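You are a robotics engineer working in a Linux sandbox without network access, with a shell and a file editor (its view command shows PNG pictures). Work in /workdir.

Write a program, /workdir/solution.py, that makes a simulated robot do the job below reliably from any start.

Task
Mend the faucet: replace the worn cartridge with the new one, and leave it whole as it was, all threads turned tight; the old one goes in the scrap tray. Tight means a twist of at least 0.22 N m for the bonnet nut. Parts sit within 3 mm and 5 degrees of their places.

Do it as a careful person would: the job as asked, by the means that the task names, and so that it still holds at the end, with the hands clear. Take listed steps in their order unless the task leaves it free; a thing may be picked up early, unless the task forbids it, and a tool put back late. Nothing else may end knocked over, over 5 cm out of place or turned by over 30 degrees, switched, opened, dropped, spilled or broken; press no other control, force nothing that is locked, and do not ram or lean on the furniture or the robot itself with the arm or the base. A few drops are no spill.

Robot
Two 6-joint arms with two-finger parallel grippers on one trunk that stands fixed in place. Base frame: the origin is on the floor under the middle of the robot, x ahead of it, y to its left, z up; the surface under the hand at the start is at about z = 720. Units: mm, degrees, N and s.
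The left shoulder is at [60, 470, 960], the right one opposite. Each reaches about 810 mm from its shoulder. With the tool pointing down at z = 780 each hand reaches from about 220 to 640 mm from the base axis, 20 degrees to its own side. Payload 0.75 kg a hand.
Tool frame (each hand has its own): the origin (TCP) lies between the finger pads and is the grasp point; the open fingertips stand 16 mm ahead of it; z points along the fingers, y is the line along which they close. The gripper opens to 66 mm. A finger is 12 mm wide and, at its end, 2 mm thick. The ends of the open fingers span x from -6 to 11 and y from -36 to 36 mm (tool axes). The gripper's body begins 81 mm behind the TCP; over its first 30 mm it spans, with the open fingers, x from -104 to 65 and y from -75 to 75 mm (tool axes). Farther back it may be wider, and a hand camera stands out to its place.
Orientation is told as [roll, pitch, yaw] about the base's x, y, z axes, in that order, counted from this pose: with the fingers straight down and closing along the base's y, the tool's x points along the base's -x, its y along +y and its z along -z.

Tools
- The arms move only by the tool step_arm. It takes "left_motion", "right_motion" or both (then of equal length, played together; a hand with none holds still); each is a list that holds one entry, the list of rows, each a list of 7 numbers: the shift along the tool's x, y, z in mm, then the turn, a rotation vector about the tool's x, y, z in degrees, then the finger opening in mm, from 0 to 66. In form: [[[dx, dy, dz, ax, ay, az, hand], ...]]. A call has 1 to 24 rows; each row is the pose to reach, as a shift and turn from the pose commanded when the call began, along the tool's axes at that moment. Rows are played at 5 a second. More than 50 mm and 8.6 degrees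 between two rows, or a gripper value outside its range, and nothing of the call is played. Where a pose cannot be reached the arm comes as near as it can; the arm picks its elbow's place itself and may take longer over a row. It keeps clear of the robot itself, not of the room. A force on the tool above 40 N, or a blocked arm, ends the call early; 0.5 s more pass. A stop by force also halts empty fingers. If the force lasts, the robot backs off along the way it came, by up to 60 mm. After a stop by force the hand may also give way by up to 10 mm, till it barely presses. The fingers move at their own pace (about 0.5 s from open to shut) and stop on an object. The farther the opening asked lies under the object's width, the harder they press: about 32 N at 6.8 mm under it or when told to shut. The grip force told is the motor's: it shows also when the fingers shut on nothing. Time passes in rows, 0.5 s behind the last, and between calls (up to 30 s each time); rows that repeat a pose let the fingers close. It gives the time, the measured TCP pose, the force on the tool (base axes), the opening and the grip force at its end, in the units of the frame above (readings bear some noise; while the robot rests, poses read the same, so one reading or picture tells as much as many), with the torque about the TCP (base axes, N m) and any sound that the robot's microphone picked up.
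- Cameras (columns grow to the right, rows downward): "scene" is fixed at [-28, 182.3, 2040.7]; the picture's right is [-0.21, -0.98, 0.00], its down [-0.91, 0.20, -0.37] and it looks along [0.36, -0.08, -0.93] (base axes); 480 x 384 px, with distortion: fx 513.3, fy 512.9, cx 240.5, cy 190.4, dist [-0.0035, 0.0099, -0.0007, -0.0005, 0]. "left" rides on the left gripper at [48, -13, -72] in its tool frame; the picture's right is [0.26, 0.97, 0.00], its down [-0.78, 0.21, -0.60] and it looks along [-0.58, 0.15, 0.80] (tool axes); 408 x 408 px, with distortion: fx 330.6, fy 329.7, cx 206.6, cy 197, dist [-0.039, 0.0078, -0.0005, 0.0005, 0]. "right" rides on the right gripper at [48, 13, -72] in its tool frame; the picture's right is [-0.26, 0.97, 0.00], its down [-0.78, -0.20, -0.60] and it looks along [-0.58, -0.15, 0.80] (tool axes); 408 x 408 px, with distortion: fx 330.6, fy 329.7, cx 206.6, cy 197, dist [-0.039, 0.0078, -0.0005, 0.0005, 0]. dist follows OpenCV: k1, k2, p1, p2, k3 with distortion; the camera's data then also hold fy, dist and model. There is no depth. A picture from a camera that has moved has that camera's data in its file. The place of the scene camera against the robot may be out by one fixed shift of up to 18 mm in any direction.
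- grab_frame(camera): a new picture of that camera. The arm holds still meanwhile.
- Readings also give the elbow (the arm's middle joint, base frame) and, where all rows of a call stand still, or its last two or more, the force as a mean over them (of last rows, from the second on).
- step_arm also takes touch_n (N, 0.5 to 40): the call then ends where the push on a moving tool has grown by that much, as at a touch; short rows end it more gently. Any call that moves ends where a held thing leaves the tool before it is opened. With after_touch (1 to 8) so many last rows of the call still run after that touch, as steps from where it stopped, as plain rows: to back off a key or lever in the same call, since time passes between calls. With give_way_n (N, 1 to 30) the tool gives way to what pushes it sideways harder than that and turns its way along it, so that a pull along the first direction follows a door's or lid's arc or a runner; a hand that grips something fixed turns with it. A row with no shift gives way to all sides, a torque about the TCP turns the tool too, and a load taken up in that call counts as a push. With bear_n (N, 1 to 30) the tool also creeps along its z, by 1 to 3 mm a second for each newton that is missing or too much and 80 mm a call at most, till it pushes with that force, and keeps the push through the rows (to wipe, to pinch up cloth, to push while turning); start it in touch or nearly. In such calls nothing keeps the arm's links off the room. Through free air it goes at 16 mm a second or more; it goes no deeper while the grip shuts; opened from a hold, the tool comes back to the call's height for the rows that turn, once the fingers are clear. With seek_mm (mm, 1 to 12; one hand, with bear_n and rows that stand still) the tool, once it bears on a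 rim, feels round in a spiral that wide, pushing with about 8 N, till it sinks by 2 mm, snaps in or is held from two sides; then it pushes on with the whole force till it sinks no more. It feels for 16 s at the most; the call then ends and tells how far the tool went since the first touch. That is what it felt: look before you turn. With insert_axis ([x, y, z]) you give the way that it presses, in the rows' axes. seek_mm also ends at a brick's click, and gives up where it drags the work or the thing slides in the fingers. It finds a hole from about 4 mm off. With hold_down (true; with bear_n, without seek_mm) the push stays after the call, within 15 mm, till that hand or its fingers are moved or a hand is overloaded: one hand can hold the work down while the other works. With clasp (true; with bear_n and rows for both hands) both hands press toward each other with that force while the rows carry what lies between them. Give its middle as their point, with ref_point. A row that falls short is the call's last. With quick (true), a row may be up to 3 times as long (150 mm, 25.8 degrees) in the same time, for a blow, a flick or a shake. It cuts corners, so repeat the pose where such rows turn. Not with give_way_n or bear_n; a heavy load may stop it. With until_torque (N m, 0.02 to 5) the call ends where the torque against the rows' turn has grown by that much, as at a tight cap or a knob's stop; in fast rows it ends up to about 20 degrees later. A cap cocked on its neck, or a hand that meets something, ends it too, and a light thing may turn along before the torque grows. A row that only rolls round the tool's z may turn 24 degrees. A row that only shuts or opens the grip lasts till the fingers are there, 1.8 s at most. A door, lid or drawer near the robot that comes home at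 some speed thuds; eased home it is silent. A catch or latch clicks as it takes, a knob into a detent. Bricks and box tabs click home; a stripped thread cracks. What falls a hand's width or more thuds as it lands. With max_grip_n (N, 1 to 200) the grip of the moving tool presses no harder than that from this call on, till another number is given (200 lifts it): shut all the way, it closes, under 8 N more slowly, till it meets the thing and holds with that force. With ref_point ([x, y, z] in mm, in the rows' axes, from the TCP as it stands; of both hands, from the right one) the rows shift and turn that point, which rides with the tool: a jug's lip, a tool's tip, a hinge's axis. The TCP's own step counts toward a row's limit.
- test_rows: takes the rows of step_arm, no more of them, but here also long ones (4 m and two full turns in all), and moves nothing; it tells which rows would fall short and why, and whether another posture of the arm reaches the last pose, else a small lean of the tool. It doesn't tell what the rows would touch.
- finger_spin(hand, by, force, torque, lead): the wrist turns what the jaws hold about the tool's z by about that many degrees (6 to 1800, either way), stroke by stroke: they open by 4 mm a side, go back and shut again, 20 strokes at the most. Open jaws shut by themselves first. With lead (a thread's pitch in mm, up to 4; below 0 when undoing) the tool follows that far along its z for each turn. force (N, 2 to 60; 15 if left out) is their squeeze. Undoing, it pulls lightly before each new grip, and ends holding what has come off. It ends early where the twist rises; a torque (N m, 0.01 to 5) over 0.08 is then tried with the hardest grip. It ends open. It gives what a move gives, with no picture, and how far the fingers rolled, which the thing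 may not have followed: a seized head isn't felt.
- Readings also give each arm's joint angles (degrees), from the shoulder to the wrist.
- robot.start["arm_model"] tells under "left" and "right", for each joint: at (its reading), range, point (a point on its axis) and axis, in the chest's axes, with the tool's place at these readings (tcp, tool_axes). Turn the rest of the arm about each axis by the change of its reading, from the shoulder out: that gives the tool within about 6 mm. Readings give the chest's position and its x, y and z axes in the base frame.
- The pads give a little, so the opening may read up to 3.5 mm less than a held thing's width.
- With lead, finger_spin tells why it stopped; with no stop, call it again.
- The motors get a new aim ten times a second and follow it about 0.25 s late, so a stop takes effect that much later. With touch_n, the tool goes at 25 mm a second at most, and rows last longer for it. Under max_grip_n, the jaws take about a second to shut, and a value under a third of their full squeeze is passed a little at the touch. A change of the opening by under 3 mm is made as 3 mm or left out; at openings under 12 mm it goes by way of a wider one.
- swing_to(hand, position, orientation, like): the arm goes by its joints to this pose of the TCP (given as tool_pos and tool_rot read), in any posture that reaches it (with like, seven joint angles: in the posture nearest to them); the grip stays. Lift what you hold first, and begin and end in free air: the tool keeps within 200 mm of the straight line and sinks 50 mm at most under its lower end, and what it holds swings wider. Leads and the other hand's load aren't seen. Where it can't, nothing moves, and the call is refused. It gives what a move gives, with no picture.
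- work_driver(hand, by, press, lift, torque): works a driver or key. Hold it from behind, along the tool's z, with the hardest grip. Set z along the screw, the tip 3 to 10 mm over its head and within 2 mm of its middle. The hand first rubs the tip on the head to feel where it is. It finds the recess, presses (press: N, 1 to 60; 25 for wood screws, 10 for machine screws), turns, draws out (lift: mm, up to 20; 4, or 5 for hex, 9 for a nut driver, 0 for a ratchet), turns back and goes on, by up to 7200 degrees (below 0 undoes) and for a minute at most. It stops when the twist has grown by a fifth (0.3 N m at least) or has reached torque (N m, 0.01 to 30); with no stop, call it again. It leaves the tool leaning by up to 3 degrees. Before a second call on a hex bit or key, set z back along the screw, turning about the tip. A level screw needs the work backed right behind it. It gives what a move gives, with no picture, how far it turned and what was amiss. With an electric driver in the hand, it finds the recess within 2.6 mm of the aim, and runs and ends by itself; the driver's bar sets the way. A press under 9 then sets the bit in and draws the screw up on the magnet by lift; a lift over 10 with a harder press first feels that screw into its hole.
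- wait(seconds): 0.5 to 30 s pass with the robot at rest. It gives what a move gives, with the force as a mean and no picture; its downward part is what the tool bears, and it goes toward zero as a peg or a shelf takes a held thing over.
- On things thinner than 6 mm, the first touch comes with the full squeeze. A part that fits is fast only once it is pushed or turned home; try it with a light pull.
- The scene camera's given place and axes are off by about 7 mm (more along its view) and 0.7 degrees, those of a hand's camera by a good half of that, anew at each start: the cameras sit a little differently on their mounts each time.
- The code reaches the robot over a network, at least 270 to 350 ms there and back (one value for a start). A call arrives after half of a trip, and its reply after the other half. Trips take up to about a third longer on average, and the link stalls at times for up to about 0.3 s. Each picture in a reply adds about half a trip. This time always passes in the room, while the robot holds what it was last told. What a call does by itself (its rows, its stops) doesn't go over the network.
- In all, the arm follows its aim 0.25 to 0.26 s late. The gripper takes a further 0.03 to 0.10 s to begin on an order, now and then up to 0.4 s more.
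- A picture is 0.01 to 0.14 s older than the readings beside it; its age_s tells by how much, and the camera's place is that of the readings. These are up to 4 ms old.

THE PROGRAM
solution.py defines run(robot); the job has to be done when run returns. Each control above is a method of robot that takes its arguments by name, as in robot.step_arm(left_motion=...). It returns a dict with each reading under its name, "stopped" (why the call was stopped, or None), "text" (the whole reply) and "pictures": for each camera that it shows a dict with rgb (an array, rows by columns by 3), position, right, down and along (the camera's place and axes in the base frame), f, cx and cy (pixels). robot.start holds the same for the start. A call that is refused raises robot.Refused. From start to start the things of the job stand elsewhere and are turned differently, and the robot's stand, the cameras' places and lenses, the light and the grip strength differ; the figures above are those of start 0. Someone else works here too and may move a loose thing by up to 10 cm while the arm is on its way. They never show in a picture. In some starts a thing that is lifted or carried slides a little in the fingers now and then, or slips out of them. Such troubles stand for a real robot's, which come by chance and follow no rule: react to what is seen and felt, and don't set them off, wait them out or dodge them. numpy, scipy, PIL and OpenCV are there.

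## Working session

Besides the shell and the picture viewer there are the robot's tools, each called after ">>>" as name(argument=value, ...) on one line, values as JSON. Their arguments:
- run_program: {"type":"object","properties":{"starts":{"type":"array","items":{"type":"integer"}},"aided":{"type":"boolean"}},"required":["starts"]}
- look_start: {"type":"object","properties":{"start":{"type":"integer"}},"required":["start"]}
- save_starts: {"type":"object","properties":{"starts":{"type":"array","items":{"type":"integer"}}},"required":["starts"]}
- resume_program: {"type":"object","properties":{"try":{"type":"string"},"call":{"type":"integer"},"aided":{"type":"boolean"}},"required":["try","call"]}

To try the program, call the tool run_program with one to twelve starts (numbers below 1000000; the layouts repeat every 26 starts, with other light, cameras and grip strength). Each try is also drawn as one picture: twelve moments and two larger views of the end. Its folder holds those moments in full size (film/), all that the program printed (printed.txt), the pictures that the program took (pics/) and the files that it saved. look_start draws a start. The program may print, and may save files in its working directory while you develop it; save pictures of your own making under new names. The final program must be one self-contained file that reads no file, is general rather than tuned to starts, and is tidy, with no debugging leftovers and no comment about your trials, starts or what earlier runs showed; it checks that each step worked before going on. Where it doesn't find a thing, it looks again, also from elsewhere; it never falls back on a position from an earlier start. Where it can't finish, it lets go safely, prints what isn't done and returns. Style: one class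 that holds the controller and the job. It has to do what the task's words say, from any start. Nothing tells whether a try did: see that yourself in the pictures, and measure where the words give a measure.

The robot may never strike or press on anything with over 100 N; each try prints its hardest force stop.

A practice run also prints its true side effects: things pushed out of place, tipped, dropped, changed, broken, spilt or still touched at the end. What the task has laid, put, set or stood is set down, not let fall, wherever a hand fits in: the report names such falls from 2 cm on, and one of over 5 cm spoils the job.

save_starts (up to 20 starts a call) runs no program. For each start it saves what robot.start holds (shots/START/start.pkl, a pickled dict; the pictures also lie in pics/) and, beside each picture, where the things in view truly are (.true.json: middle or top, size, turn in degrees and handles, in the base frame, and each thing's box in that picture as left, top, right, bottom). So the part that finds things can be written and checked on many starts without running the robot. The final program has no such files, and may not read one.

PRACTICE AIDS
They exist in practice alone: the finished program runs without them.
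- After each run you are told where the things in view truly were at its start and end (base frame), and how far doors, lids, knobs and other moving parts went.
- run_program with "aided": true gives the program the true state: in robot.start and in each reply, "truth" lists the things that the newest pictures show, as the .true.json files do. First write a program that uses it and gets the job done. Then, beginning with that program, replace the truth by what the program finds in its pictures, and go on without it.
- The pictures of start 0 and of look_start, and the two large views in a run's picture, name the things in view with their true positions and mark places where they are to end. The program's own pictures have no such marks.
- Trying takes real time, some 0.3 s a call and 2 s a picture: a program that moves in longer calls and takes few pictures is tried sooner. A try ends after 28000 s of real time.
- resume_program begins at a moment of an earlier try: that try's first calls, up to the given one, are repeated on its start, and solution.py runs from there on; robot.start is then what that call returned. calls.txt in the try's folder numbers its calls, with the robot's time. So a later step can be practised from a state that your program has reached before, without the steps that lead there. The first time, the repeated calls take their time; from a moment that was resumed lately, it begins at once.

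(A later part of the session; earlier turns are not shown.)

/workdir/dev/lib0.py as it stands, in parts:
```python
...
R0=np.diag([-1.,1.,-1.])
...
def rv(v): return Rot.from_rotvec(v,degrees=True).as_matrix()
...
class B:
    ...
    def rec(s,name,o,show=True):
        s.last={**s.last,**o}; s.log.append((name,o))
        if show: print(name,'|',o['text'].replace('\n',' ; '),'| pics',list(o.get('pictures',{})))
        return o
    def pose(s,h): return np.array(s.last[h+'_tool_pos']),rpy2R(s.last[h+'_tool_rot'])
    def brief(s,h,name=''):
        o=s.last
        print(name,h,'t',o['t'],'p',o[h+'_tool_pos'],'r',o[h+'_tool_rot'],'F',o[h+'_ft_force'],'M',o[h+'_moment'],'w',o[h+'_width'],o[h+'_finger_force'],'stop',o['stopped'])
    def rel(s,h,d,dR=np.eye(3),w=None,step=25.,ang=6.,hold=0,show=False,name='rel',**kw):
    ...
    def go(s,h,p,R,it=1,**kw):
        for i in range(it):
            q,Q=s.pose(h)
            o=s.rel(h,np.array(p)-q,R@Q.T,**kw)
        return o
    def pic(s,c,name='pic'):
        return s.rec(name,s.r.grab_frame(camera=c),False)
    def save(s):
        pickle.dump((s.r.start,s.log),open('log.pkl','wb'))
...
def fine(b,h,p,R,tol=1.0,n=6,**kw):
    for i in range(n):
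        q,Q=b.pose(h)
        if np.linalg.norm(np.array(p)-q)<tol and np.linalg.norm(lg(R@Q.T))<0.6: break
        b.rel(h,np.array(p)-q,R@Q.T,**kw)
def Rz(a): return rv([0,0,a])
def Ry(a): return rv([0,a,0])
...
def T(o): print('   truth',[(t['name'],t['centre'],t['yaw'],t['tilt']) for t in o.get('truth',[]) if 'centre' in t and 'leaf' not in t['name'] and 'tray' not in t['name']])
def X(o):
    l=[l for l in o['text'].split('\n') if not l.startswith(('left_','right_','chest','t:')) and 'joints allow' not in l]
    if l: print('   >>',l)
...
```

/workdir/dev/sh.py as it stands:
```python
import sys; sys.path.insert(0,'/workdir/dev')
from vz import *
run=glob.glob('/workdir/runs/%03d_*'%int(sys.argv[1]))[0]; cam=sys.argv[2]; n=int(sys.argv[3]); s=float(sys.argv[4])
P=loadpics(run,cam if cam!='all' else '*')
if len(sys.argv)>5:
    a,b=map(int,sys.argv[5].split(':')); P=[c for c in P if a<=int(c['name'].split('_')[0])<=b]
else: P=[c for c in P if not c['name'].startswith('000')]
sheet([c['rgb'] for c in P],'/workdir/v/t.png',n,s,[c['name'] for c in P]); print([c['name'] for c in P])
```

View /workdir/v/t.png

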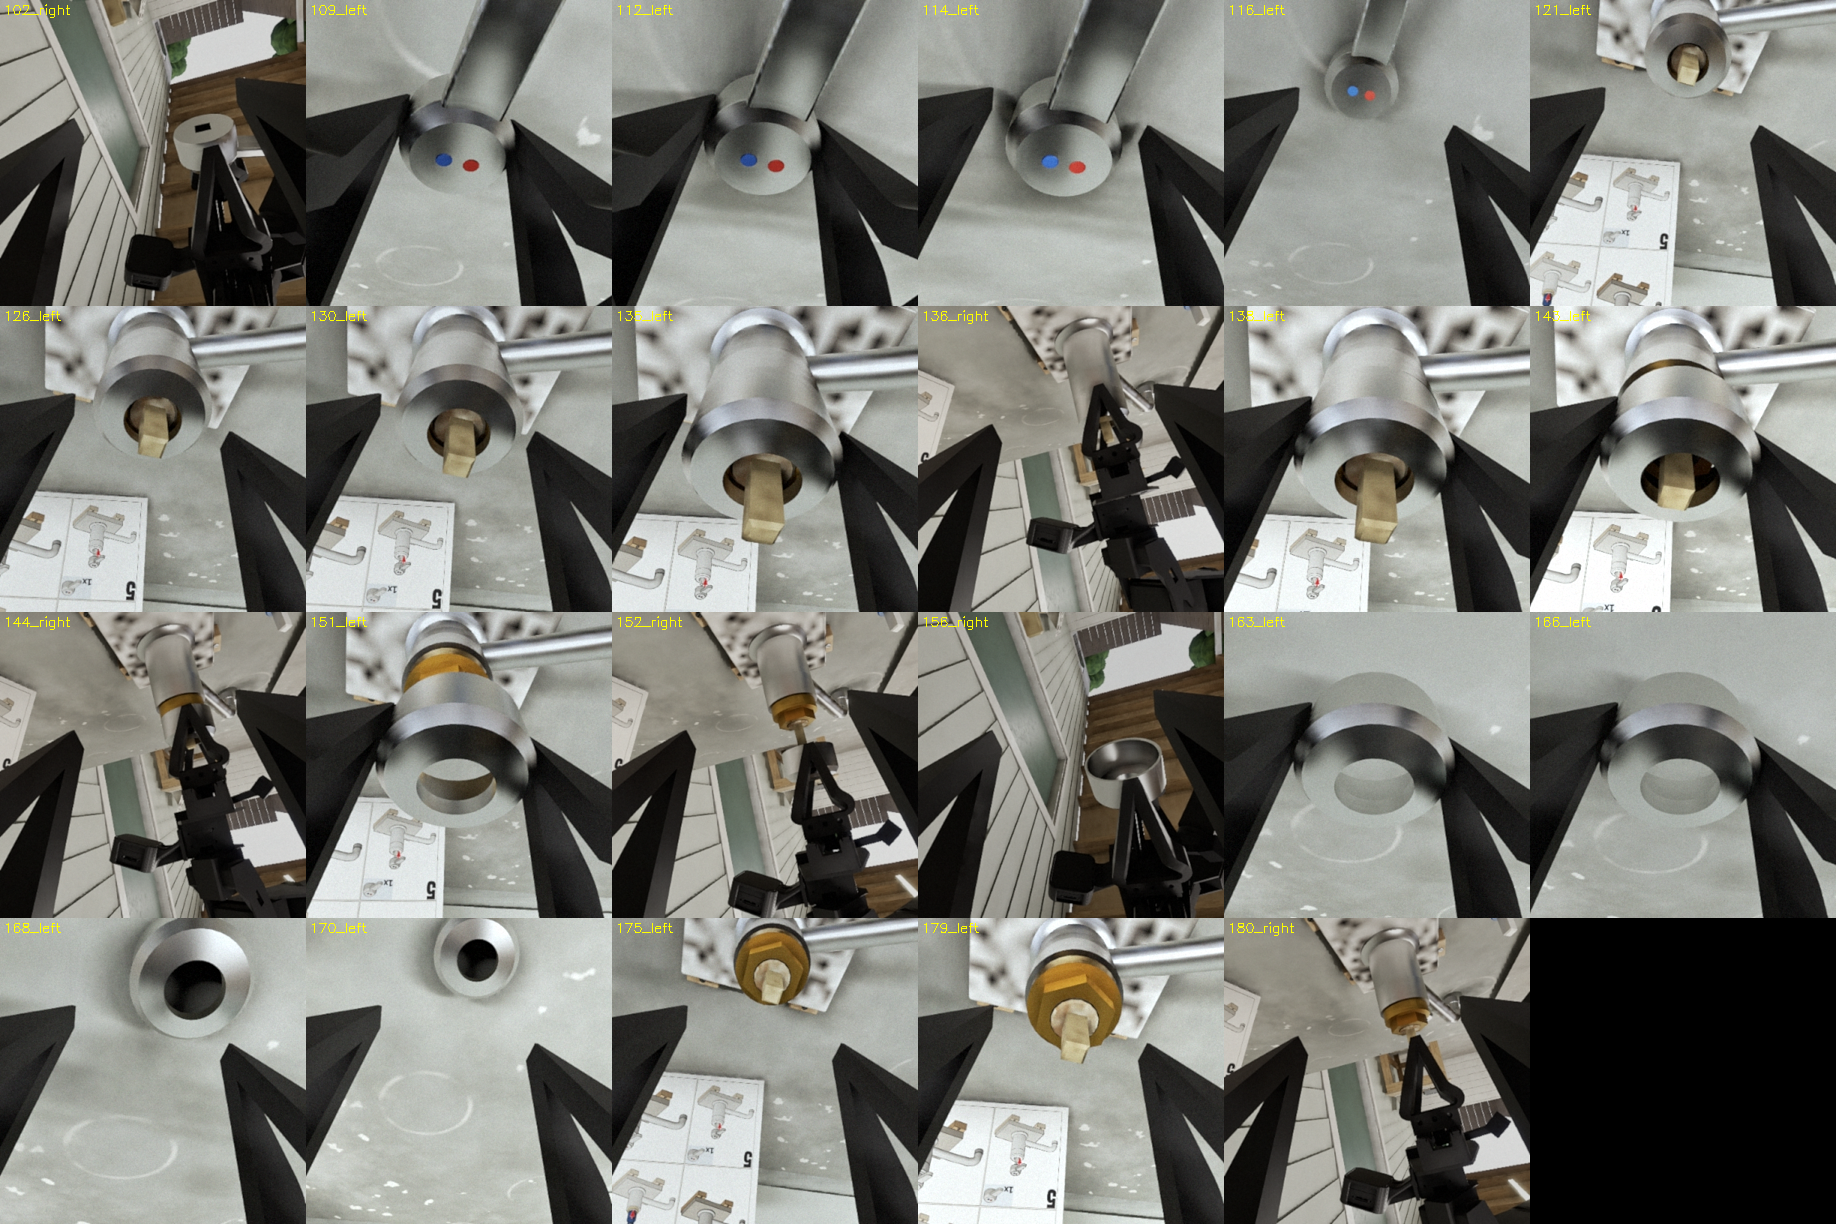

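```bash
cd /workdir; cat > dev/e5.py <<'EOF'
import sys; sys.path.insert(0,'/workdir/dev')
from lib0 import *
def run(robot):
    b=B(robot)
    b.last=robot.wait(seconds=0.5)
    try:
        F=np.array([420,52,0.])
        fine(b,'left',F+[0,0,880],D,n=2)
        fine(b,'left',F+[0,0,861],D,n=4); b.pic('left'); b.pic('right')
        b.rel('left',[0,0,0],w=0,hold=4); b.pic('left')
        for i in range(6):
            t0=time.time()
            o=b.rec('spin',robot.finger_spin(hand='left',by=-360,force=25,lead=-1.5,torque=1.0),False); b.brief('left'); X(o); print(time.time()-t0)
            T(b.pic('left')); b.pic('right')
            if o['left_finger_force']>5: break
    finally:
        b.save()
EOF
cp dev/e5.py solution.py; tail -2 runs/006_start4/calls.txt
```

```text
149 183.7 s grab_frame
150 184.1 s grab_frame
```

>>> resume_program(try="006_start4", call=150, aided=true)

```text
start 4: the program ran to its end; ended at 227 s after 14 calls; force stops 0; side effects: faucet nut is still touched; picture: runs/007_start4/film.png
truly, at the start (base frame, mm): new cartridge middle [295.0, 37.0, 758.0], turned 145.0 degrees; trim dome middle [420.0, 50.0, 856.0], turned -90.0 degrees; faucet lever middle [389.0, 50.0, 892.0], turned -90.0 degrees; scrap tray top [410.0, -240.0, 724.0], turned -90.0 degrees; scrap tray middle [410.0, -240.0, 734.0], turned -90.0 degrees
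truly, at the end (base frame, mm): new cartridge middle [295.0, 37.0, 758.0], turned 145.0 degrees; bonnet nut middle [420.0, 50.0, 853.0], turned 40.0 degrees; trim dome middle [397.0, 354.0, 736.0], turned -86.0 degrees; faucet lever middle [287.0, 339.0, 739.0], turned -93.0 degrees; worn cartridge middle [419.0, 50.0, 853.0], turned -90.0 degrees; scrap tray top [410.0, -240.0, 724.0], turned -90.0 degrees; scrap tray middle [410.0, -240.0, 734.0], turned -90.0 degrees; faucet leaflet middle [770.0, -88.0, 853.0], turned -80.0 degrees
rel left t 186.6 p [420.6, 50.7, 885.2] r [-0.4, -0.1, -0.1] F [2.5, -3.6, 4.6] M [0.15, 0.24, -0.02] w 65.9 0.0 stop None
rel left t 187.6 p [420.3, 52.5, 878.7] r [0.1, 0.0, 0.2] F [3.0, -2.7, 4.7] M [0.15, 0.23, 0.0] w 65.9 0.0 stop None
rel left t 188.7 p [420.5, 53.4, 861.7] r [0.1, -0.2, 0.2] F [3.3, -3.1, 4.6] M [0.14, 0.18, 0.02] w 65.9 0.0 stop None
rel left t 189.8 p [419.8, 53.6, 858.5] r [0.3, 0.0, 0.2] F [-1.5, 2.7, 2.2] M [0.19, 0.03, -0.03] w 65.9 0.0 stop None
rel left t 190.8 p [419.2, 52.9, 857.2] r [0.2, 0.3, -0.1] F [-11.0, 12.8, -0.4] M [-0.15, -0.15, -0.02] w 65.9 0.1 stop None
rel left t 191.8 p [419.7, 52.0, 858.3] r [0.1, 0.3, -0.1] F [-2.0, 2.8, 0.3] M [0.23, 0.15, -0.02] w 65.9 0.0 stop None
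rel left t 194.8 p [420.4, 53.9, 857.8] r [0.4, 0.4, 0.1] F [-8.5, 11.5, 0.8] M [-0.53, -0.19, 0.03] w 50.4 30.7 stop None
 left t 225.9 p [418.6, 53.2, 857.5] r [0.8, -0.4, 89.6] F [-5.8, 5.3, -1.5] M [-0.14, -0.2, -0.09] w 53.4 23.9 stop the grip shut on nothing
   >> ['fingers rolled: -131.0', 'strokes: 3', 'stopped: the grip shut on nothing']
30.36029362678528
   truth [('new cartridge', [295.0, 37.0, 758.0], 145.0, 0), ('bonnet nut', [420.0, 50.0, 853.0], 40.0, 0), ('trim dome', [397.0, 354.0, 736.0], -86.0, 0), ('faucet lever', [287.0, 339.0, 739.0], -93.0, 0), ('worn cartridge', [419.0, 50.0, 853.0], -90.0, 0)]
```

```bash
cd /workdir; python3 dev/sh.py 7 all 3 1.2; python3 -c "
import pickle
st,log=pickle.load(open('runs/007_start4/log.pkl','rb'))
print([o['text'] for n,o in log if n=='spin'][0])"
```

```text
['181_right', '190_left', '191_right', '193_left', '196_left', '197_right']
t: 225.9
left_tool_pos: [418.6, 53.2, 857.5]
left_tool_rot: [0.8, -0.4, 89.6]
left_ft_force: [-5.8, 5.3, -1.5]
left_mean force: [-6.25, 5.95, -1.88]
left_moment: [-0.14, -0.2, -0.09]
left_width: 53.4
left_finger_force: 23.9
left_joint angles: [49.2, 46.8, 0.0, 55.6, 0.4, 78.3, 138.6]
left_elbow: [229.9, 274.0, 1122.0]
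right_tool_pos: [421.5, -129.2, 923.2]
right_tool_rot: [-0.5, -40.0, 90.5]
right_ft_force: [0.5, 0.4, 0.6]
right_mean force: [-0.04, -0.17, 0.08]
right_moment: [0.01, -0.02, -0.03]
right_width: 66.0
right_finger_force: 0.0
right_joint angles: [30.5, 19.6, 0.0, 99.6, 47.2, 48.7, -88.4]
right_elbow: [194.9, -389.8, 1222.8]
chest position: [-0.1, -0.1, 960.1]
chest axes: [[1.0, 0.0, 0.0], [0.0, 1.0, 0.0], [0.0, 0.0, 1.0]]
fingers rolled: -131.0
strokes: 3
stopped: the grip shut on nothing
```

View /workdir/v/t.png

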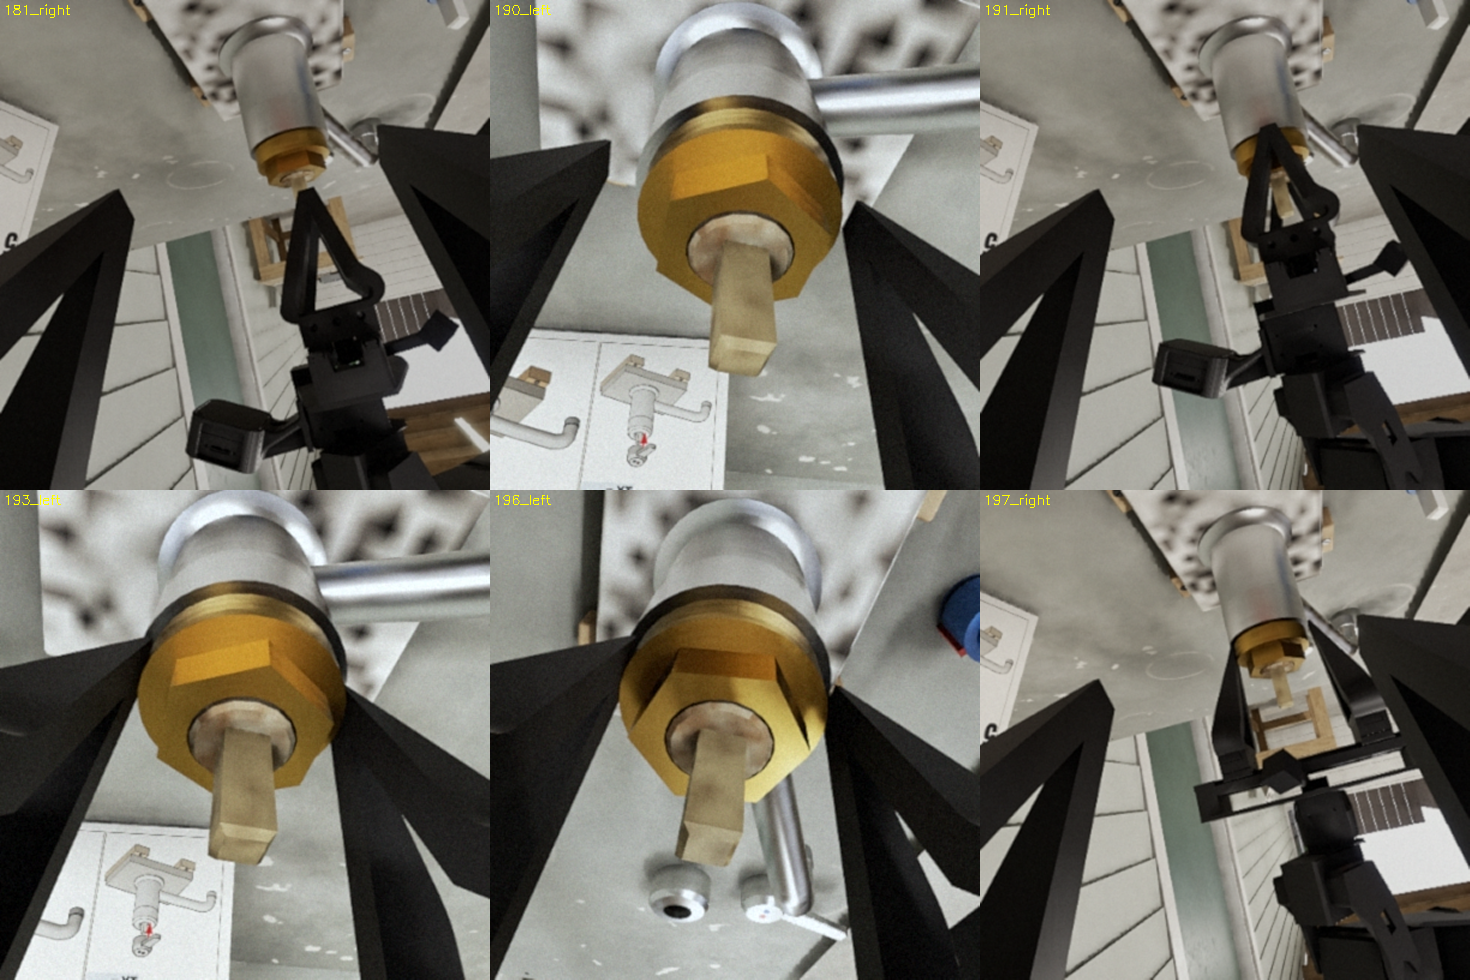

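```bash
cd /workdir; cat >> dev/lib0.py <<'EOF'
def roll(b,h,a,dz=0,step=20,hold=0,**kw):
    n=int(np.ceil(abs(a)/step))
    rows=[[0,0,float(dz*k/n),0,0,float(a*k/n),float(b.w[h])] for k in range(1,n+1)]
    rows+=[rows[-1]]*hold
    o=b.rec('roll',b.r.step_arm(**{h+'_motion':[rows]},**kw),False); b.brief(h,'roll'); X(o); return o
def TT(o,*names): print('   truth',[(t['name'],t['centre'],t['yaw'],t['tilt']) for t in o.get('truth',[]) if 'centre' in t and any(n in t['name'] for n in names)])
EOF
cat > dev/e6.py <<'EOF'
import sys; sys.path.insert(0,'/workdir/dev')
from lib0 import *
def run(robot):
    b=B(robot)
    b.last=robot.wait(seconds=0.5)
    try:
        F=np.array([420,53,0.])
        roll(b,'left',120)
        for i in range(5):
            fine(b,'left',F+[0,0,863+i],Rz(-120)@R0,n=4)
            b.rel('left',[0,0,0],w=0,hold=4); TT(b.pic('left'),'nut')
            for k in range(2):
                t0=time.time()
                o=roll(b,'left',-115); TT(o,'nut'); print(time.time()-t0)
            TT(b.pic('left'),'nut')
            z=b.pose('left')[0][2]
            b.rel('left',[0,0,14]); TT(b.pic('right'),'nut')
            if b.pose('left')[0][2]>z+4: break
            b.rel('left',[0,0,-14])
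            b.rel('left',[0,0,0],w=66,hold=2)
            roll(b,'left',230)
    finally:
        b.save()
EOF
cp dev/e6.py solution.py
```

```text
(no output)
```

>>> resume_program(try="006_start4", call=150, aided=true)

```text
start 4: the program ran to its end; ended at 275 s after 69 calls; force stops 0; side effects: faucet nut is still touched; picture: runs/008_start4/film.png
truly, at the start (base frame, mm): new cartridge middle [295.0, 37.0, 758.0], turned 145.0 degrees; trim dome middle [420.0, 50.0, 856.0], turned -90.0 degrees; faucet lever middle [389.0, 50.0, 892.0], turned -90.0 degrees; scrap tray top [410.0, -240.0, 724.0], turned -90.0 degrees; scrap tray middle [410.0, -240.0, 734.0], turned -90.0 degrees
truly, at the end (base frame, mm): new cartridge middle [295.0, 37.0, 758.0], turned 145.0 degrees; bonnet nut middle [420.0, 49.0, 863.0], turned -21.0 degrees; trim dome middle [397.0, 354.0, 736.0], turned -86.0 degrees; faucet lever middle [287.0, 339.0, 739.0], turned -93.0 degrees; worn cartridge middle [419.0, 50.0, 853.0], turned -90.0 degrees; scrap tray top [410.0, -240.0, 724.0], turned -90.0 degrees; scrap tray middle [410.0, -240.0, 734.0], turned -90.0 degrees; faucet leaflet middle [770.0, -88.0, 853.0], turned -80.0 degrees
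5, 54.3, 866.8] r [-0.2, 0.2, -119.9] F [3.5, -4.4, 0.6] M [0.18, 0.1, 0.0] w 49.1 31.3 stop None
   truth [('bonnet nut', [420.0, 50.0, 855.0], -121.0, 0)]
roll left t 252.3 p [419.3, 54.3, 867.2] r [0.4, 0.1, -5.4] F [-5.2, 4.9, 0.2] M [0.11, -0.19, -0.1] w 49.1 30.6 stop None
   truth [('bonnet nut', [420.0, 50.0, 856.0], -6.0, 0)]
2.3103556632995605
roll left t 254.3 p [419.5, 54.1, 866.9] r [0.0, -0.2, 109.3] F [3.3, -3.5, 0.3] M [0.11, 0.42, -0.04] w 49.1 31.2 stop None
   truth [('bonnet nut', [420.0, 50.0, 856.0], 109.0, 0)]
1.7949855327606201
   truth [('bonnet nut', [420.0, 50.0, 856.0], 109.0, 0)]
rel left t 255.8 p [418.8, 55.2, 869.5] r [0.3, -0.8, 109.8] F [-8.3, 9.7, -16.6] M [-0.35, -0.19, -0.06] w 48.8 29.9 stop None
   truth [('bonnet nut', [420.0, 50.0, 856.0], 110.0, 0)]
rel left t 257.3 p [419.2, 55.2, 869.5] r [0.3, -0.7, 109.8] F [7.9, -7.7, 9.9] M [0.22, 0.58, -0.06] w 48.4 28.9 stop None
rel left t 258.9 p [420.0, 54.3, 866.9] r [0.1, -0.3, 110.2] F [6.5, -7.3, 1.3] M [0.13, 0.2, -0.01] w 66.0 0.1 stop None
roll left t 262.1 p [419.7, 54.8, 865.8] r [-0.3, 0.1, -119.0] F [-1.4, 0.7, -1.4] M [-0.16, -0.07, 0.01] w 66.0 0.1 stop None
rel left t 263.2 p [419.2, 54.9, 866.1] r [-0.4, 0.0, -120.6] F [1.7, -3.0, -0.3] M [0.27, 0.12, 0.02] w 66.0 0.1 stop None
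rel left t 264.2 p [420.5, 52.3, 869.6] r [0.1, 0.0, -120.1] F [-9.4, 11.5, -2.0] M [-0.26, -0.11, -0.01] w 66.0 0.0 stop None
rel left t 265.2 p [420.7, 51.9, 870.0] r [0.3, -0.1, -120.1] F [2.1, -2.3, 2.4] M [0.15, 0.23, 0.0] w 66.0 0.0 stop None
rel left t 266.2 p [420.2, 51.9, 866.1] r [0.4, -0.1, -120.1] F [7.3, -7.7, 2.5] M [0.16, 0.22, 0.01] w 66.0 0.0 stop None
rel left t 268.2 p [419.0, 52.6, 866.0] r [0.1, 0.0, -120.1] F [-0.8, 1.1, 2.5] M [0.05, 0.0, -0.03] w 50.0 30.9 stop None
   truth [('bonnet nut', [420.0, 50.0, 856.0], 110.0, 0)]
roll left t 270.9 p [421.6, 54.3, 866.0] r [0.3, -0.6, -5.5] F [-0.6, 2.3, 0.1] M [0.37, -0.16, -0.09] w 50.0 30.8 stop None
   truth [('bonnet nut', [420.0, 50.0, 856.0], -136.0, 0)]
2.3001575469970703
roll left t 272.9 p [419.6, 55.5, 865.7] r [0.0, -0.5, 109.5] F [-7.9, 9.9, 3.2] M [-0.18, 0.02, -0.04] w 50.0 31.5 stop None
   truth [('bonnet nut', [420.0, 50.0, 857.0], -21.0, 2)]
2.1620495319366455
   truth [('bonnet nut', [420.0, 50.0, 857.0], -21.0, 2)]
rel left t 274.5 p [419.6, 55.1, 872.1] r [0.0, -0.8, 109.8] F [-7.2, 9.5, -4.1] M [-0.22, -0.1, -0.01] w 50.0 30.8 stop None
   truth [('bonnet nut', [420.0, 49.0, 863.0], -21.0, 2)]
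```

```bash
cd /workdir; grep -v '^rel left' runs/008_start4/printed.txt | cut -c1-200 | head -42; grep -n 'w 4\|w 5' runs/008_start4/printed.txt | grep rel| cut -c1-150 | head -12; tail -2 runs/008_start4/calls.txt
```

```text
roll left t 187.6 p [418.3, 52.0, 898.9] r [-0.4, -0.2, -119.6] F [-5.5, 7.0, -0.8] M [-0.12, -0.08, 0.0] w 65.9 0.0 stop None
   truth [('bonnet nut', [420.0, 50.0, 852.0], -90.0, 0)]
roll left t 196.5 p [420.3, 54.2, 861.1] r [0.1, 0.1, -5.6] F [4.6, -1.8, 6.6] M [0.34, 0.15, -0.05] w 49.5 30.9 stop None
   truth [('bonnet nut', [420.0, 50.0, 853.0], 24.0, 0)]
2.314871072769165
roll left t 198.5 p [420.0, 54.5, 860.2] r [0.2, -0.2, 109.4] F [6.4, -6.5, 8.5] M [0.18, 0.61, -0.02] w 49.4 31.0 stop None
   truth [('bonnet nut', [420.0, 50.0, 853.0], 138.0, 0)]
2.627610921859741
   truth [('bonnet nut', [420.0, 50.0, 853.0], 139.0, 0)]
   truth [('bonnet nut', [420.0, 50.0, 853.0], 139.0, 0)]
roll left t 206.5 p [418.8, 54.1, 856.9] r [-0.3, 0.1, -119.1] F [-7.9, 11.1, -1.1] M [-0.2, -0.16, 0.05] w 66.0 0.1 stop None
   truth [('bonnet nut', [420.0, 50.0, 853.0], 139.0, 0)]
roll left t 215.1 p [421.2, 54.2, 862.6] r [0.4, -0.2, -5.6] F [8.2, -9.6, 2.1] M [0.4, 0.1, -0.05] w 49.2 31.3 stop None
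   truth [('bonnet nut', [420.0, 50.0, 854.0], -108.0, 0)]
2.1458375453948975
roll left t 217.1 p [419.4, 55.2, 863.0] r [0.2, -0.7, 109.7] F [-12.1, 13.0, -0.5] M [-0.22, 0.26, -0.07] w 49.2 31.0 stop None
   truth [('bonnet nut', [420.0, 50.0, 854.0], 7.0, 0)]
2.0543911457061768
   truth [('bonnet nut', [420.0, 50.0, 854.0], 7.0, 0)]
   truth [('bonnet nut', [420.0, 50.0, 854.0], 7.0, 0)]
roll left t 224.9 p [421.2, 53.8, 862.8] r [0.0, 0.1, -119.0] F [0.5, -0.6, -2.2] M [0.05, -0.01, -0.01] w 66.0 0.1 stop None
   truth [('bonnet nut', [420.0, 50.0, 854.0], 7.0, 0)]
roll left t 233.5 p [421.1, 54.3, 863.9] r [0.3, -0.3, -5.9] F [7.0, -6.6, -0.5] M [0.3, -0.25, -0.04] w 50.0 31.6 stop None
   truth [('bonnet nut', [420.0, 50.0, 855.0], 121.0, 0)]
2.463353395462036
roll left t 235.6 p [419.4, 55.2, 864.1] r [0.1, -0.5, 109.6] F [-3.2, 5.7, -0.9] M [-0.2, 0.16, -0.04] w 50.0 31.0 stop None
   truth [('bonnet nut', [420.0, 50.0, 855.0], -123.0, 0)]
1.917656421661377
   truth [('bonnet nut', [420.0, 50.0, 855.0], -123.0, 0)]
   truth [('bonnet nut', [420.0, 50.0, 855.0], -122.0, 0)]
roll left t 243.4 p [419.7, 52.6, 867.5] r [0.0, -0.1, -119.2] F [3.2, -1.9, -1.1] M [0.07, 0.04, -0.03] w 66.0 0.0 stop None
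   truth [('bonnet nut', [420.0, 50.0, 855.0], -121.0, 0)]
roll left t 252.3 p [419.3, 54.3, 867.2] r [0.4, 0.1, -5.4] F [-5.2, 4.9, 0.2] M [0.11, -0.19, -0.1] w 49.1 30.6 stop None
   truth [('bonnet nut', [420.0, 50.0, 856.0], -6.0, 0)]
2.3103556632995605
roll left t 254.3 p [419.5, 54.1, 866.9] r [0.0, -0.2, 109.3] F [3.3, -3.5, 0.3] M [0.11, 0.42, -0.04] w 49.1 31.2 stop None
   truth [('bonnet nut', [420.0, 50.0, 856.0], 109.0, 0)]
1.7949855327606201
   truth [('bonnet nut', [420.0, 50.0, 856.0], 109.0, 0)]
   truth [('bonnet nut', [420.0, 50.0, 856.0], 110.0, 0)]
roll left t 262.1 p [419.7, 54.8, 865.8] r [-0.3, 0.1, -119.0] F [-1.4, 0.7, -1.4] M [-0.16, -0.07, 0.01] w 66.0 0.1 stop None
   truth [('bonnet nut', [420.0, 50.0, 856.0], 110.0, 0)]
6:rel left t 194.0 p [419.8, 54.0, 861.2] r [-0.2, 0.1, -119.8] F [0.7, -1.0, 7.3] M [0.29, 0.1, -0.02] w 49.5 31.0 stop None
15:rel left t 200.0 p [419.6, 54.6, 860.3] r [0.2, -0.4, 109.9] F [-6.8, 9.3, -13.7] M [-0.41, -0.29, -0.04] w 49.4 30.6 stop None
17:rel left t 201.5 p [419.9, 54.5, 860.2] r [0.1, -0.4, 109.9] F [3.4, -1.3, 6.1] M [0.12, 0.7, -0.07] w 49.4 30.6 stop None
24:rel left t 212.6 p [419.3, 53.1, 862.3] r [-0.3, 0.0, -119.9] F [9.1, -12.0, 3.6] M [0.59, 0.52, 0.04] w 49.2 30.7 stop None
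33:rel left t 218.6 p [419.0, 55.6, 864.2] r [0.3, -1.0, 110.3] F [-7.3, 9.1, -12.1] M [-0.39, -0.04, -0.02] w 49.3 31.5 stop None
35:rel left t 220.1 p [419.3, 55.5, 864.2] r [0.3, -0.9, 110.4] F [2.8, -2.1, 0.9] M [0.22, 0.7, -0.06] w 49.2 30.6 stop None
42:rel left t 231.0 p [419.2, 53.0, 863.5] r [-0.1, 0.2, -119.9] F [11.2, -11.9, 0.6] M [0.22, 0.28, -0.01] w 50.0 30.6 stop None
51:rel left t 237.1 p [418.8, 56.2, 867.6] r [0.3, -1.1, 110.1] F [-8.7, 12.6, -18.0] M [-0.32, -0.07, -0.01] w 50.4 30.9 stop None
53:rel left t 238.5 p [419.2, 56.1, 867.5] r [0.2, -0.9, 110.1] F [8.5, -7.5, 6.2] M [0.23, 0.54, 0.03] w 50.0 31.1 stop None
60:rel left t 249.5 p [419.5, 54.3, 866.8] r [-0.2, 0.2, -119.9] F [3.5, -4.4, 0.6] M [0.18, 0.1, 0.0] w 49.1 31.3 stop None
69:rel left t 255.8 p [418.8, 55.2, 869.5] r [0.3, -0.8, 109.8] F [-8.3, 9.7, -16.6] M [-0.35, -0.19, -0.06] w 48.8 29.9 stop None
71:rel left t 257.3 p [419.2, 55.2, 869.5] r [0.3, -0.7, 109.8] F [7.9, -7.7, 9.9] M [0.22, 0.58, -0.06] w 48.4 28.9 stop None
218 274.5 s step_arm
219 274.8 s grab_frame
```

```bash
cd /workdir; cat >> dev/lib0.py <<'EOF'
def setdown(b,h,n=14,st=6):
    still=0
    for i in range(n):
        z=b.pose(h)[0][2]; b.rel(h,[0,0,-st],step=3)
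        still=still+1 if z-b.pose(h)[0][2]<1.2 else 0
        if still>=2: break
EOF
cat > dev/e7.py <<'EOF'
import sys; sys.path.insert(0,'/workdir/dev')
from lib0 import *
def run(robot):
    b=B(robot); b.w['left']=0
    b.last=robot.wait(seconds=0.5)
    try:
        F=np.array([420,53,0.])
        b.rel('left',[0,0,60],step=6); b.pic('left')
        b.go('left',[380,30,1000],D)
        b.go('right',[380,-50,920],Rz(90)@Ry(-80)@R0,it=2); b.pic('right')
        b.go('right',[420,-130,920],Rz(90)@Ry(-40)@R0,it=2)
        b.go('left',[500,330,960],D); b.go('left',[500,330,770],D,it=2); b.pic('left')
        setdown(b,'left')
        b.rel('left',[0,0,0],w=66,hold=3); TT(b.pic('left'),'nut')
        b.rel('left',[0,0,70]);b.pic('left'); b.rel('left',[0,0,150])
        b.go('left',F+[0,0,950],D,it=2); b.pic('left')
        fine(b,'left',F+[0,0,905],D,n=3); b.pic('left')
        fine(b,'left',F+[0,0,875],D,n=4); b.pic('left'); b.pic('right')
        b.rel('left',[0,0,0],w=0,hold=6); b.pic('left')
        for i in range(8):
            o=b.rel('left',[0,0,10],step=5)
            if i in(3,7): b.pic('left'); TT(b.pic('right'),'worn')
        b.go('left',[380,30,1000],D)
        b.go('right',[380,-60,900],Rz(90)@Ry(-80)@R0,it=2); b.pic('right')
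        b.go('left',[380,30,1000],Rz(90)@R0); b.pic('right')
        b.go('right',[420,-130,920],Rz(90)@Ry(-40)@R0,it=2)
        b.go('left',[280,220,960],D); b.go('left',[280,220,810],D,it=2)
        setdown(b,'left')
        b.rel('left',[0,0,0],w=66,hold=3); TT(b.pic('left'),'worn')
        b.rel('left',[0,0,70]);b.pic('left'); b.rel('left',[0,0,120])
        b.go('left',F+[0,0,950],D,it=2); b.pic('left')
        fine(b,'left',F+[0,0,905],D,n=3); b.pic('left')
        fine(b,'left',F+[0,0,880],D,n=3); b.pic('left'); b.pic('right')
        fine(b,'left',F+[0,0,880],Rz(-180)@R0@rv([0,0,-1]),n=0)
        roll(b,'left',180); b.pic('left'); roll(b,'left',-180)
    finally:
        b.save()
EOF
cp dev/e7.py solution.py
```

```text
(no output)
```

>>> resume_program(try="008_start4", call=219, aided=true)

```text
start 4: the program ran to its end; ended at 399 s after 88 calls; force stops 1, the hardest at 40 N; side effects: none; picture: runs/009_start4/film.png
truly, at the start (base frame, mm): new cartridge middle [295.0, 37.0, 758.0], turned 145.0 degrees; trim dome middle [420.0, 50.0, 856.0], turned -90.0 degrees; faucet lever middle [389.0, 50.0, 892.0], turned -90.0 degrees; scrap tray top [410.0, -240.0, 724.0], turned -90.0 degrees; scrap tray middle [410.0, -240.0, 734.0], turned -90.0 degrees
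truly, at the end (base frame, mm): new cartridge middle [295.0, 37.0, 758.0], turned 145.0 degrees; bonnet nut middle [501.0, 329.0, 731.0], turned -133.0 degrees; trim dome middle [397.0, 354.0, 736.0], turned -86.0 degrees; faucet lever middle [287.0, 339.0, 739.0], turned -93.0 degrees; worn cartridge middle [290.0, 208.0, 759.0], turned -92.0 degrees; scrap tray top [410.0, -240.0, 724.0], turned -90.0 degrees; scrap tray middle [410.0, -240.0, 734.0], turned -90.0 degrees; faucet leaflet middle [770.0, -88.0, 853.0], turned -80.0 degrees
.1, -0.2] F [-1.7, 4.2, 28.8] M [0.4, 0.19, -0.02] w 9.0 31.2 stop None
rel left t 374.5 p [286.1, 217.6, 787.4] r [-1.2, -1.3, -0.2] F [1.3, -1.1, 4.8] M [0.21, 0.17, 0.0] w 9.1 31.3 stop stopped in row 2 (left hand): the force on the tool passed its limit at 40 N (the readings are from after the stop); the commanded pose is now the measured one
   >> ['stops so far: 1, the hardest at 40 N', 'stopped in row 2 (left hand): the force on the tool passed its limit at 40 N (the readings are from after the stop); the commanded pose is now the measured one']
rel left t 375.9 p [287.6, 215.7, 787.3] r [-1.8, -1.8, -0.2] F [-2.0, 2.1, 16.6] M [0.61, 0.48, 0.05] w 9.1 31.0 stop None
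   >> ['stops so far: 1, the hardest at 40 N']
rel left t 377.1 p [289.2, 214.2, 787.3] r [-2.3, -2.3, -0.2] F [-4.2, 3.7, 26.1] M [0.72, 0.64, 0.02] w 9.2 31.1 stop None
   >> ['stops so far: 1, the hardest at 40 N']
rel left t 380.4 p [289.3, 214.2, 787.3] r [-2.2, -2.4, -0.1] F [1.2, -1.9, 1.6] M [0.2, 0.22, 0.06] w 65.7 0.0 stop None
   >> ['stops so far: 1, the hardest at 40 N']
   truth [('worn cartridge', [290.0, 208.0, 759.0], -92.0, 0)]
rel left t 382.3 p [283.1, 219.9, 836.3] r [-0.2, -0.2, -0.1] F [-2.2, 0.6, -6.2] M [-0.16, -0.21, -0.01] w 65.7 0.0 stop None
   >> ['stops so far: 1, the hardest at 40 N']
rel left t 384.6 p [283.3, 221.4, 955.5] r [-0.2, -0.2, -0.1] F [0.4, 0.6, -6.2] M [-0.16, -0.22, -0.04] w 65.7 0.0 stop None
   >> ['stops so far: 1, the hardest at 40 N']
rel left t 387.2 p [420.4, 52.5, 966.1] r [-1.2, -1.1, -0.1] F [-13.1, 15.5, -4.8] M [-0.15, -0.14, -0.01] w 65.7 0.1 stop None
   >> ['stops so far: 1, the hardest at 40 N']
rel left t 388.2 p [420.9, 51.1, 955.3] r [-0.3, -0.4, -0.1] F [1.3, -0.1, 2.7] M [0.14, 0.12, -0.04] w 65.7 0.2 stop None
   >> ['stops so far: 1, the hardest at 40 N']
rel left t 390.1 p [419.4, 52.7, 905.1] r [0.0, 0.0, -0.1] F [3.0, -2.5, 3.9] M [0.26, 0.12, 0.0] w 65.7 0.1 stop None
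   >> ['stops so far: 1, the hardest at 40 N']
rel left t 391.8 p [419.8, 52.2, 879.7] r [0.0, 0.0, -0.2] F [2.7, -4.8, 4.5] M [0.25, 0.14, 0.02] w 65.7 0.1 stop None
   >> ['stops so far: 1, the hardest at 40 N']
roll left t 395.4 p [419.7, 53.3, 874.6] r [-0.8, -0.5, -179.0] F [-4.1, 5.3, 0.6] M [0.08, 0.16, 0.0] w 65.7 0.1 stop None
   >> ['stops so far: 1, the hardest at 40 N']
roll left t 398.4 p [420.0, 53.3, 874.3] r [0.8, 0.5, -0.4] F [-8.2, 8.9, 0.1] M [-0.07, -0.08, -0.03] w 65.7 0.0 stop None
   >> ['stops so far: 1, the hardest at 40 N']
```

```bash
cd /workdir; sed -i "s/ and 'joints allow' not in l/ and 'joints allow' not in l and 'stops so far' not in l/" dev/lib0.py; grep -v '^rel right' runs/009_start4/printed.txt | cut -c1-150 | sed -n '4,60p' | grep -v 'so far'; python3 dev/sh.py 9 all 5 0.95
```

```text
rel left t 297.2 p [508.6, 328.3, 785.4] r [-0.8, -1.7, 0.2] F [2.9, -0.4, 3.6] M [0.03, 0.28, 0.0] w 50.0 30.9 stop None
rel left t 298.3 p [501.1, 331.9, 770.3] r [0.0, -0.2, 0.2] F [2.5, -0.7, 2.4] M [-0.02, 0.02, 0.0] w 50.0 31.1 stop None
rel left t 299.9 p [499.2, 332.4, 761.9] r [0.2, 0.4, 0.2] F [-2.3, 1.4, 3.2] M [0.13, 0.3, 0.02] w 50.0 30.7 stop None
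rel left t 301.1 p [499.2, 332.3, 756.3] r [0.2, 0.4, 0.2] F [-1.1, -0.1, 2.4] M [0.12, 0.23, -0.04] w 50.0 30.8 stop None
rel left t 302.4 p [499.7, 332.0, 751.5] r [0.1, 0.1, 0.2] F [2.6, 0.3, 3.8] M [0.07, 0.26, -0.03] w 50.0 30.9 stop None
rel left t 303.6 p [498.3, 332.6, 743.6] r [0.2, 0.5, 0.2] F [-3.0, 1.2, 3.5] M [0.08, 0.26, 0.01] w 50.0 30.8 stop None
rel left t 304.8 p [498.9, 332.3, 741.2] r [0.1, 0.3, 0.1] F [-6.3, 2.5, 9.9] M [-0.05, 0.39, -0.04] w 50.0 30.2 stop None
rel left t 306.0 p [500.3, 332.3, 738.5] r [0.0, -0.1, 0.1] F [-9.8, 5.9, 13.8] M [-0.16, 0.32, 0.0] w 50.0 30.8 stop None
rel left t 307.2 p [501.1, 331.9, 737.7] r [0.0, -0.3, 0.1] F [-12.6, 5.0, 20.9] M [0.1, 0.38, 0.04] w 50.0 31.3 stop None
rel left t 308.5 p [502.2, 331.7, 737.4] r [-0.1, -0.6, -0.3] F [-17.2, 6.5, 28.9] M [-0.28, 0.53, -0.23] w 50.0 31.7 stop None
rel left t 311.6 p [502.8, 334.9, 737.5] r [0.0, -0.5, -0.8] F [-0.2, 2.6, 3.3] M [-0.02, 0.01, -0.15] w 65.5 0.0 stop None
   truth [('bonnet nut', [501.0, 329.0, 731.0], -133.0, 0)]
rel left t 313.4 p [492.9, 334.0, 769.2] r [0.7, 2.4, -0.1] F [-1.8, 1.2, -5.9] M [-0.08, -0.26, -0.03] w 66.0 0.1 stop None
rel left t 315.9 p [490.9, 334.1, 919.8] r [0.7, 2.3, -0.1] F [-1.0, 0.6, -6.3] M [-0.08, -0.23, -0.08] w 66.0 0.0 stop None
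rel left t 319.1 p [421.8, 53.4, 965.7] r [0.1, -1.9, -0.2] F [-13.4, 16.1, -5.3] M [-0.18, -0.07, -0.01] w 66.0 0.0 stop None
rel left t 320.2 p [419.8, 50.0, 955.2] r [-0.3, -0.7, 0.0] F [2.2, -3.5, 5.2] M [0.25, 0.11, 0.0] w 66.0 0.0 stop None
rel left t 322.0 p [419.5, 53.6, 904.3] r [0.0, 0.0, 0.1] F [1.8, -4.3, 4.6] M [0.26, 0.09, 0.0] w 66.0 0.1 stop None
rel left t 323.0 p [420.1, 54.6, 900.5] r [0.3, 0.3, 0.1] F [-12.9, 14.0, -2.3] M [-0.15, -0.22, -0.02] w 66.0 0.0 stop None
rel left t 324.0 p [420.9, 53.9, 902.8] r [0.2, 0.3, 0.1] F [0.3, -0.9, 1.4] M [0.25, 0.16, -0.01] w 66.0 0.0 stop None
rel left t 325.7 p [422.3, 52.4, 881.4] r [-0.4, -0.2, 0.1] F [2.5, -2.7, 4.9] M [0.23, 0.15, 0.02] w 66.0 0.0 stop None
rel left t 327.0 p [420.3, 53.7, 872.4] r [-0.2, -0.1, 0.2] F [2.8, -2.7, 3.2] M [0.1, 0.18, 0.01] w 66.0 0.0 stop None
rel left t 328.0 p [418.4, 53.7, 872.9] r [0.2, 0.3, -0.1] F [-12.8, 14.5, -2.1] M [-0.17, -0.22, 0.05] w 66.0 0.0 stop None
rel left t 329.1 p [419.3, 52.5, 874.5] r [0.1, 0.2, -0.1] F [-12.4, 14.2, -1.3] M [-0.25, -0.16, -0.02] w 66.0 0.0 stop None
rel left t 332.6 p [419.8, 53.3, 874.5] r [0.3, 0.1, 0.0] F [-5.8, 7.7, 2.7] M [-0.18, -0.06, 0.02] w 22.7 31.4 stop None
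rel left t 334.3 p [419.6, 53.5, 874.7] r [0.5, 0.3, 0.0] F [-10.0, 13.4, -11.1] M [-0.41, -0.3, 0.0] w 22.7 30.9 stop None
rel left t 335.5 p [418.4, 54.0, 875.8] r [0.9, 0.8, 0.0] F [-8.9, 11.8, -18.7] M [-0.5, -0.33, 0.04] w 22.7 30.8 stop None
rel left t 336.7 p [418.1, 54.6, 878.8] r [1.5, 1.3, 0.2] F [-10.4, 12.8, -24.7] M [-0.4, -0.28, 0.0] w 22.8 30.7 stop None
rel left t 337.9 p [415.9, 53.3, 887.4] r [1.7, 1.6, -0.1] F [-4.1, 4.0, -17.0] M [-0.54, -0.3, -0.02] w 9.1 31.2 stop None
   truth [('worn cartridge', [418.0, 50.0, 857.0], -90.0, 2)]
rel left t 340.3 p [415.2, 54.1, 890.9] r [2.0, 1.9, -0.1] F [-7.5, 9.3, -24.9] M [-0.58, -0.32, 0.03] w 9.3 30.9 stop None
rel left t 342.0 p [414.6, 53.3, 904.2] r [2.1, 2.3, -0.2] F [-7.9, 7.5, -20.5] M [-0.52, -0.07, 0.01] w 9.2 30.9 stop None
rel left t 343.4 p [413.8, 53.2, 912.2] r [2.4, 2.3, -0.3] F [-6.9, 5.9, -17.8] M [-0.55, -0.11, -0.01] w 9.2 31.0 stop None
rel left t 344.8 p [414.7, 53.6, 929.3] r [2.1, 1.7, -0.4] F [-1.0, 2.0, -6.9] M [-0.24, -0.09, 0.01] w 9.0 31.4 stop None
   truth [('worn cartridge', [418.0, 51.0, 898.0], -90.0, 4)]
rel left t 347.4 p [383.0, 30.1, 1005.5] r [-0.3, -0.4, 0.2] F [-3.2, 4.8, -6.7] M [-0.24, -0.08, -0.03] w 9.0 30.9 stop None
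rel left t 354.9 p [380.1, 30.5, 996.9] r [-0.1, -0.5, 89.9] F [16.4, -20.7, 5.2] M [0.24, 0.11, 0.01] w 9.0 31.1 stop None
rel left t 362.9 p [279.2, 217.6, 965.0] r [-1.0, -0.5, 0.2] F [6.7, -9.1, 1.9] M [0.19, 0.19, 0.04] w 9.0 30.9 stop None
rel left t 365.2 p [283.0, 216.1, 821.7] r [-1.5, -1.2, 0.2] F [1.8, -2.0, 3.8] M [0.14, 0.19, 0.12] w 9.0 31.2 stop None
rel left t 366.2 p [280.2, 220.2, 809.5] r [-0.1, 0.0, -0.3] F [0.6, -2.1, 3.9] M [0.17, 0.21, 0.03] w 9.0 31.0 stop None
rel left t 367.6 p [280.6, 220.3, 802.0] r [-0.1, 0.0, -0.3] F [1.6, -1.6, 3.7] M [0.19, 0.18, 0.03] w 9.0 30.9 stop None
rel left t 369.0 p [280.6, 219.9, 796.4] r [-0.2, 0.0, -0.3] F [1.6, -1.7, 4.1] M [0.19, 0.2, 0.0] w 9.0 30.6 stop None
rel left t 370.2 p [280.6, 220.1, 791.6] r [-0.2, -0.1, -0.3] F [1.6, -1.9, 9.4] M [0.27, 0.27, 0.02] w 9.0 31.7 stop None
rel left t 371.6 p [284.2, 219.2, 790.4] r [-0.7, -0.7, -0.2] F [1.5, 2.3, 17.6] M [0.33, 0.3, 0.05] w 9.0 30.6 stop None
rel left t 373.1 p [285.6, 218.2, 789.7] r [-1.1, -1.1, -0.2] F [-1.7, 4.2, 28.8] M [0.4, 0.19, -0.02] w 9.0 31.2 stop None
rel left t 374.5 p [286.1, 217.6, 787.4] r [-1.2, -1.3, -0.2] F [1.3, -1.1, 4.8] M [0.21, 0.17, 0.0] w 9.1 31.3 stop stopped in row 2 (left hand): the
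rel left t 375.9 p [287.6, 215.7, 787.3] r [-1.8, -1.8, -0.2] F [-2.0, 2.1, 16.6] M [0.61, 0.48, 0.05] w 9.1 31.0 stop None
rel left t 377.1 p [289.2, 214.2, 787.3] r [-2.3, -2.3, -0.2] F [-4.2, 3.7, 26.1] M [0.72, 0.64, 0.02] w 9.2 31.1 stop None
rel left t 380.4 p [289.3, 214.2, 787.3] r [-2.2, -2.4, -0.1] F [1.2, -1.9, 1.6] M [0.2, 0.22, 0.06] w 65.7 0.0 stop None
   truth [('worn cartridge', [290.0, 208.0, 759.0], -92.0, 0)]
rel left t 382.3 p [283.1, 219.9, 836.3] r [-0.2, -0.2, -0.1] F [-2.2, 0.6, -6.2] M [-0.16, -0.21, -0.01] w 65.7 0.0 stop None
rel left t 384.6 p [283.3, 221.4, 955.5] r [-0.2, -0.2, -0.1] F [0.4, 0.6, -6.2] M [-0.16, -0.22, -0.04] w 65.7 0.0 stop None
['259_right', '262_left', '267_right', '273_left', '284_left', '286_left', '291_left', '295_left', '300_left', '301_right', '303_left', '309_left', '310_right', '315_left', '316_right', '320_right', '323_right', '339_left', '341_left', '345_left', '347_left', '349_left', '350_right', '353_left']
```

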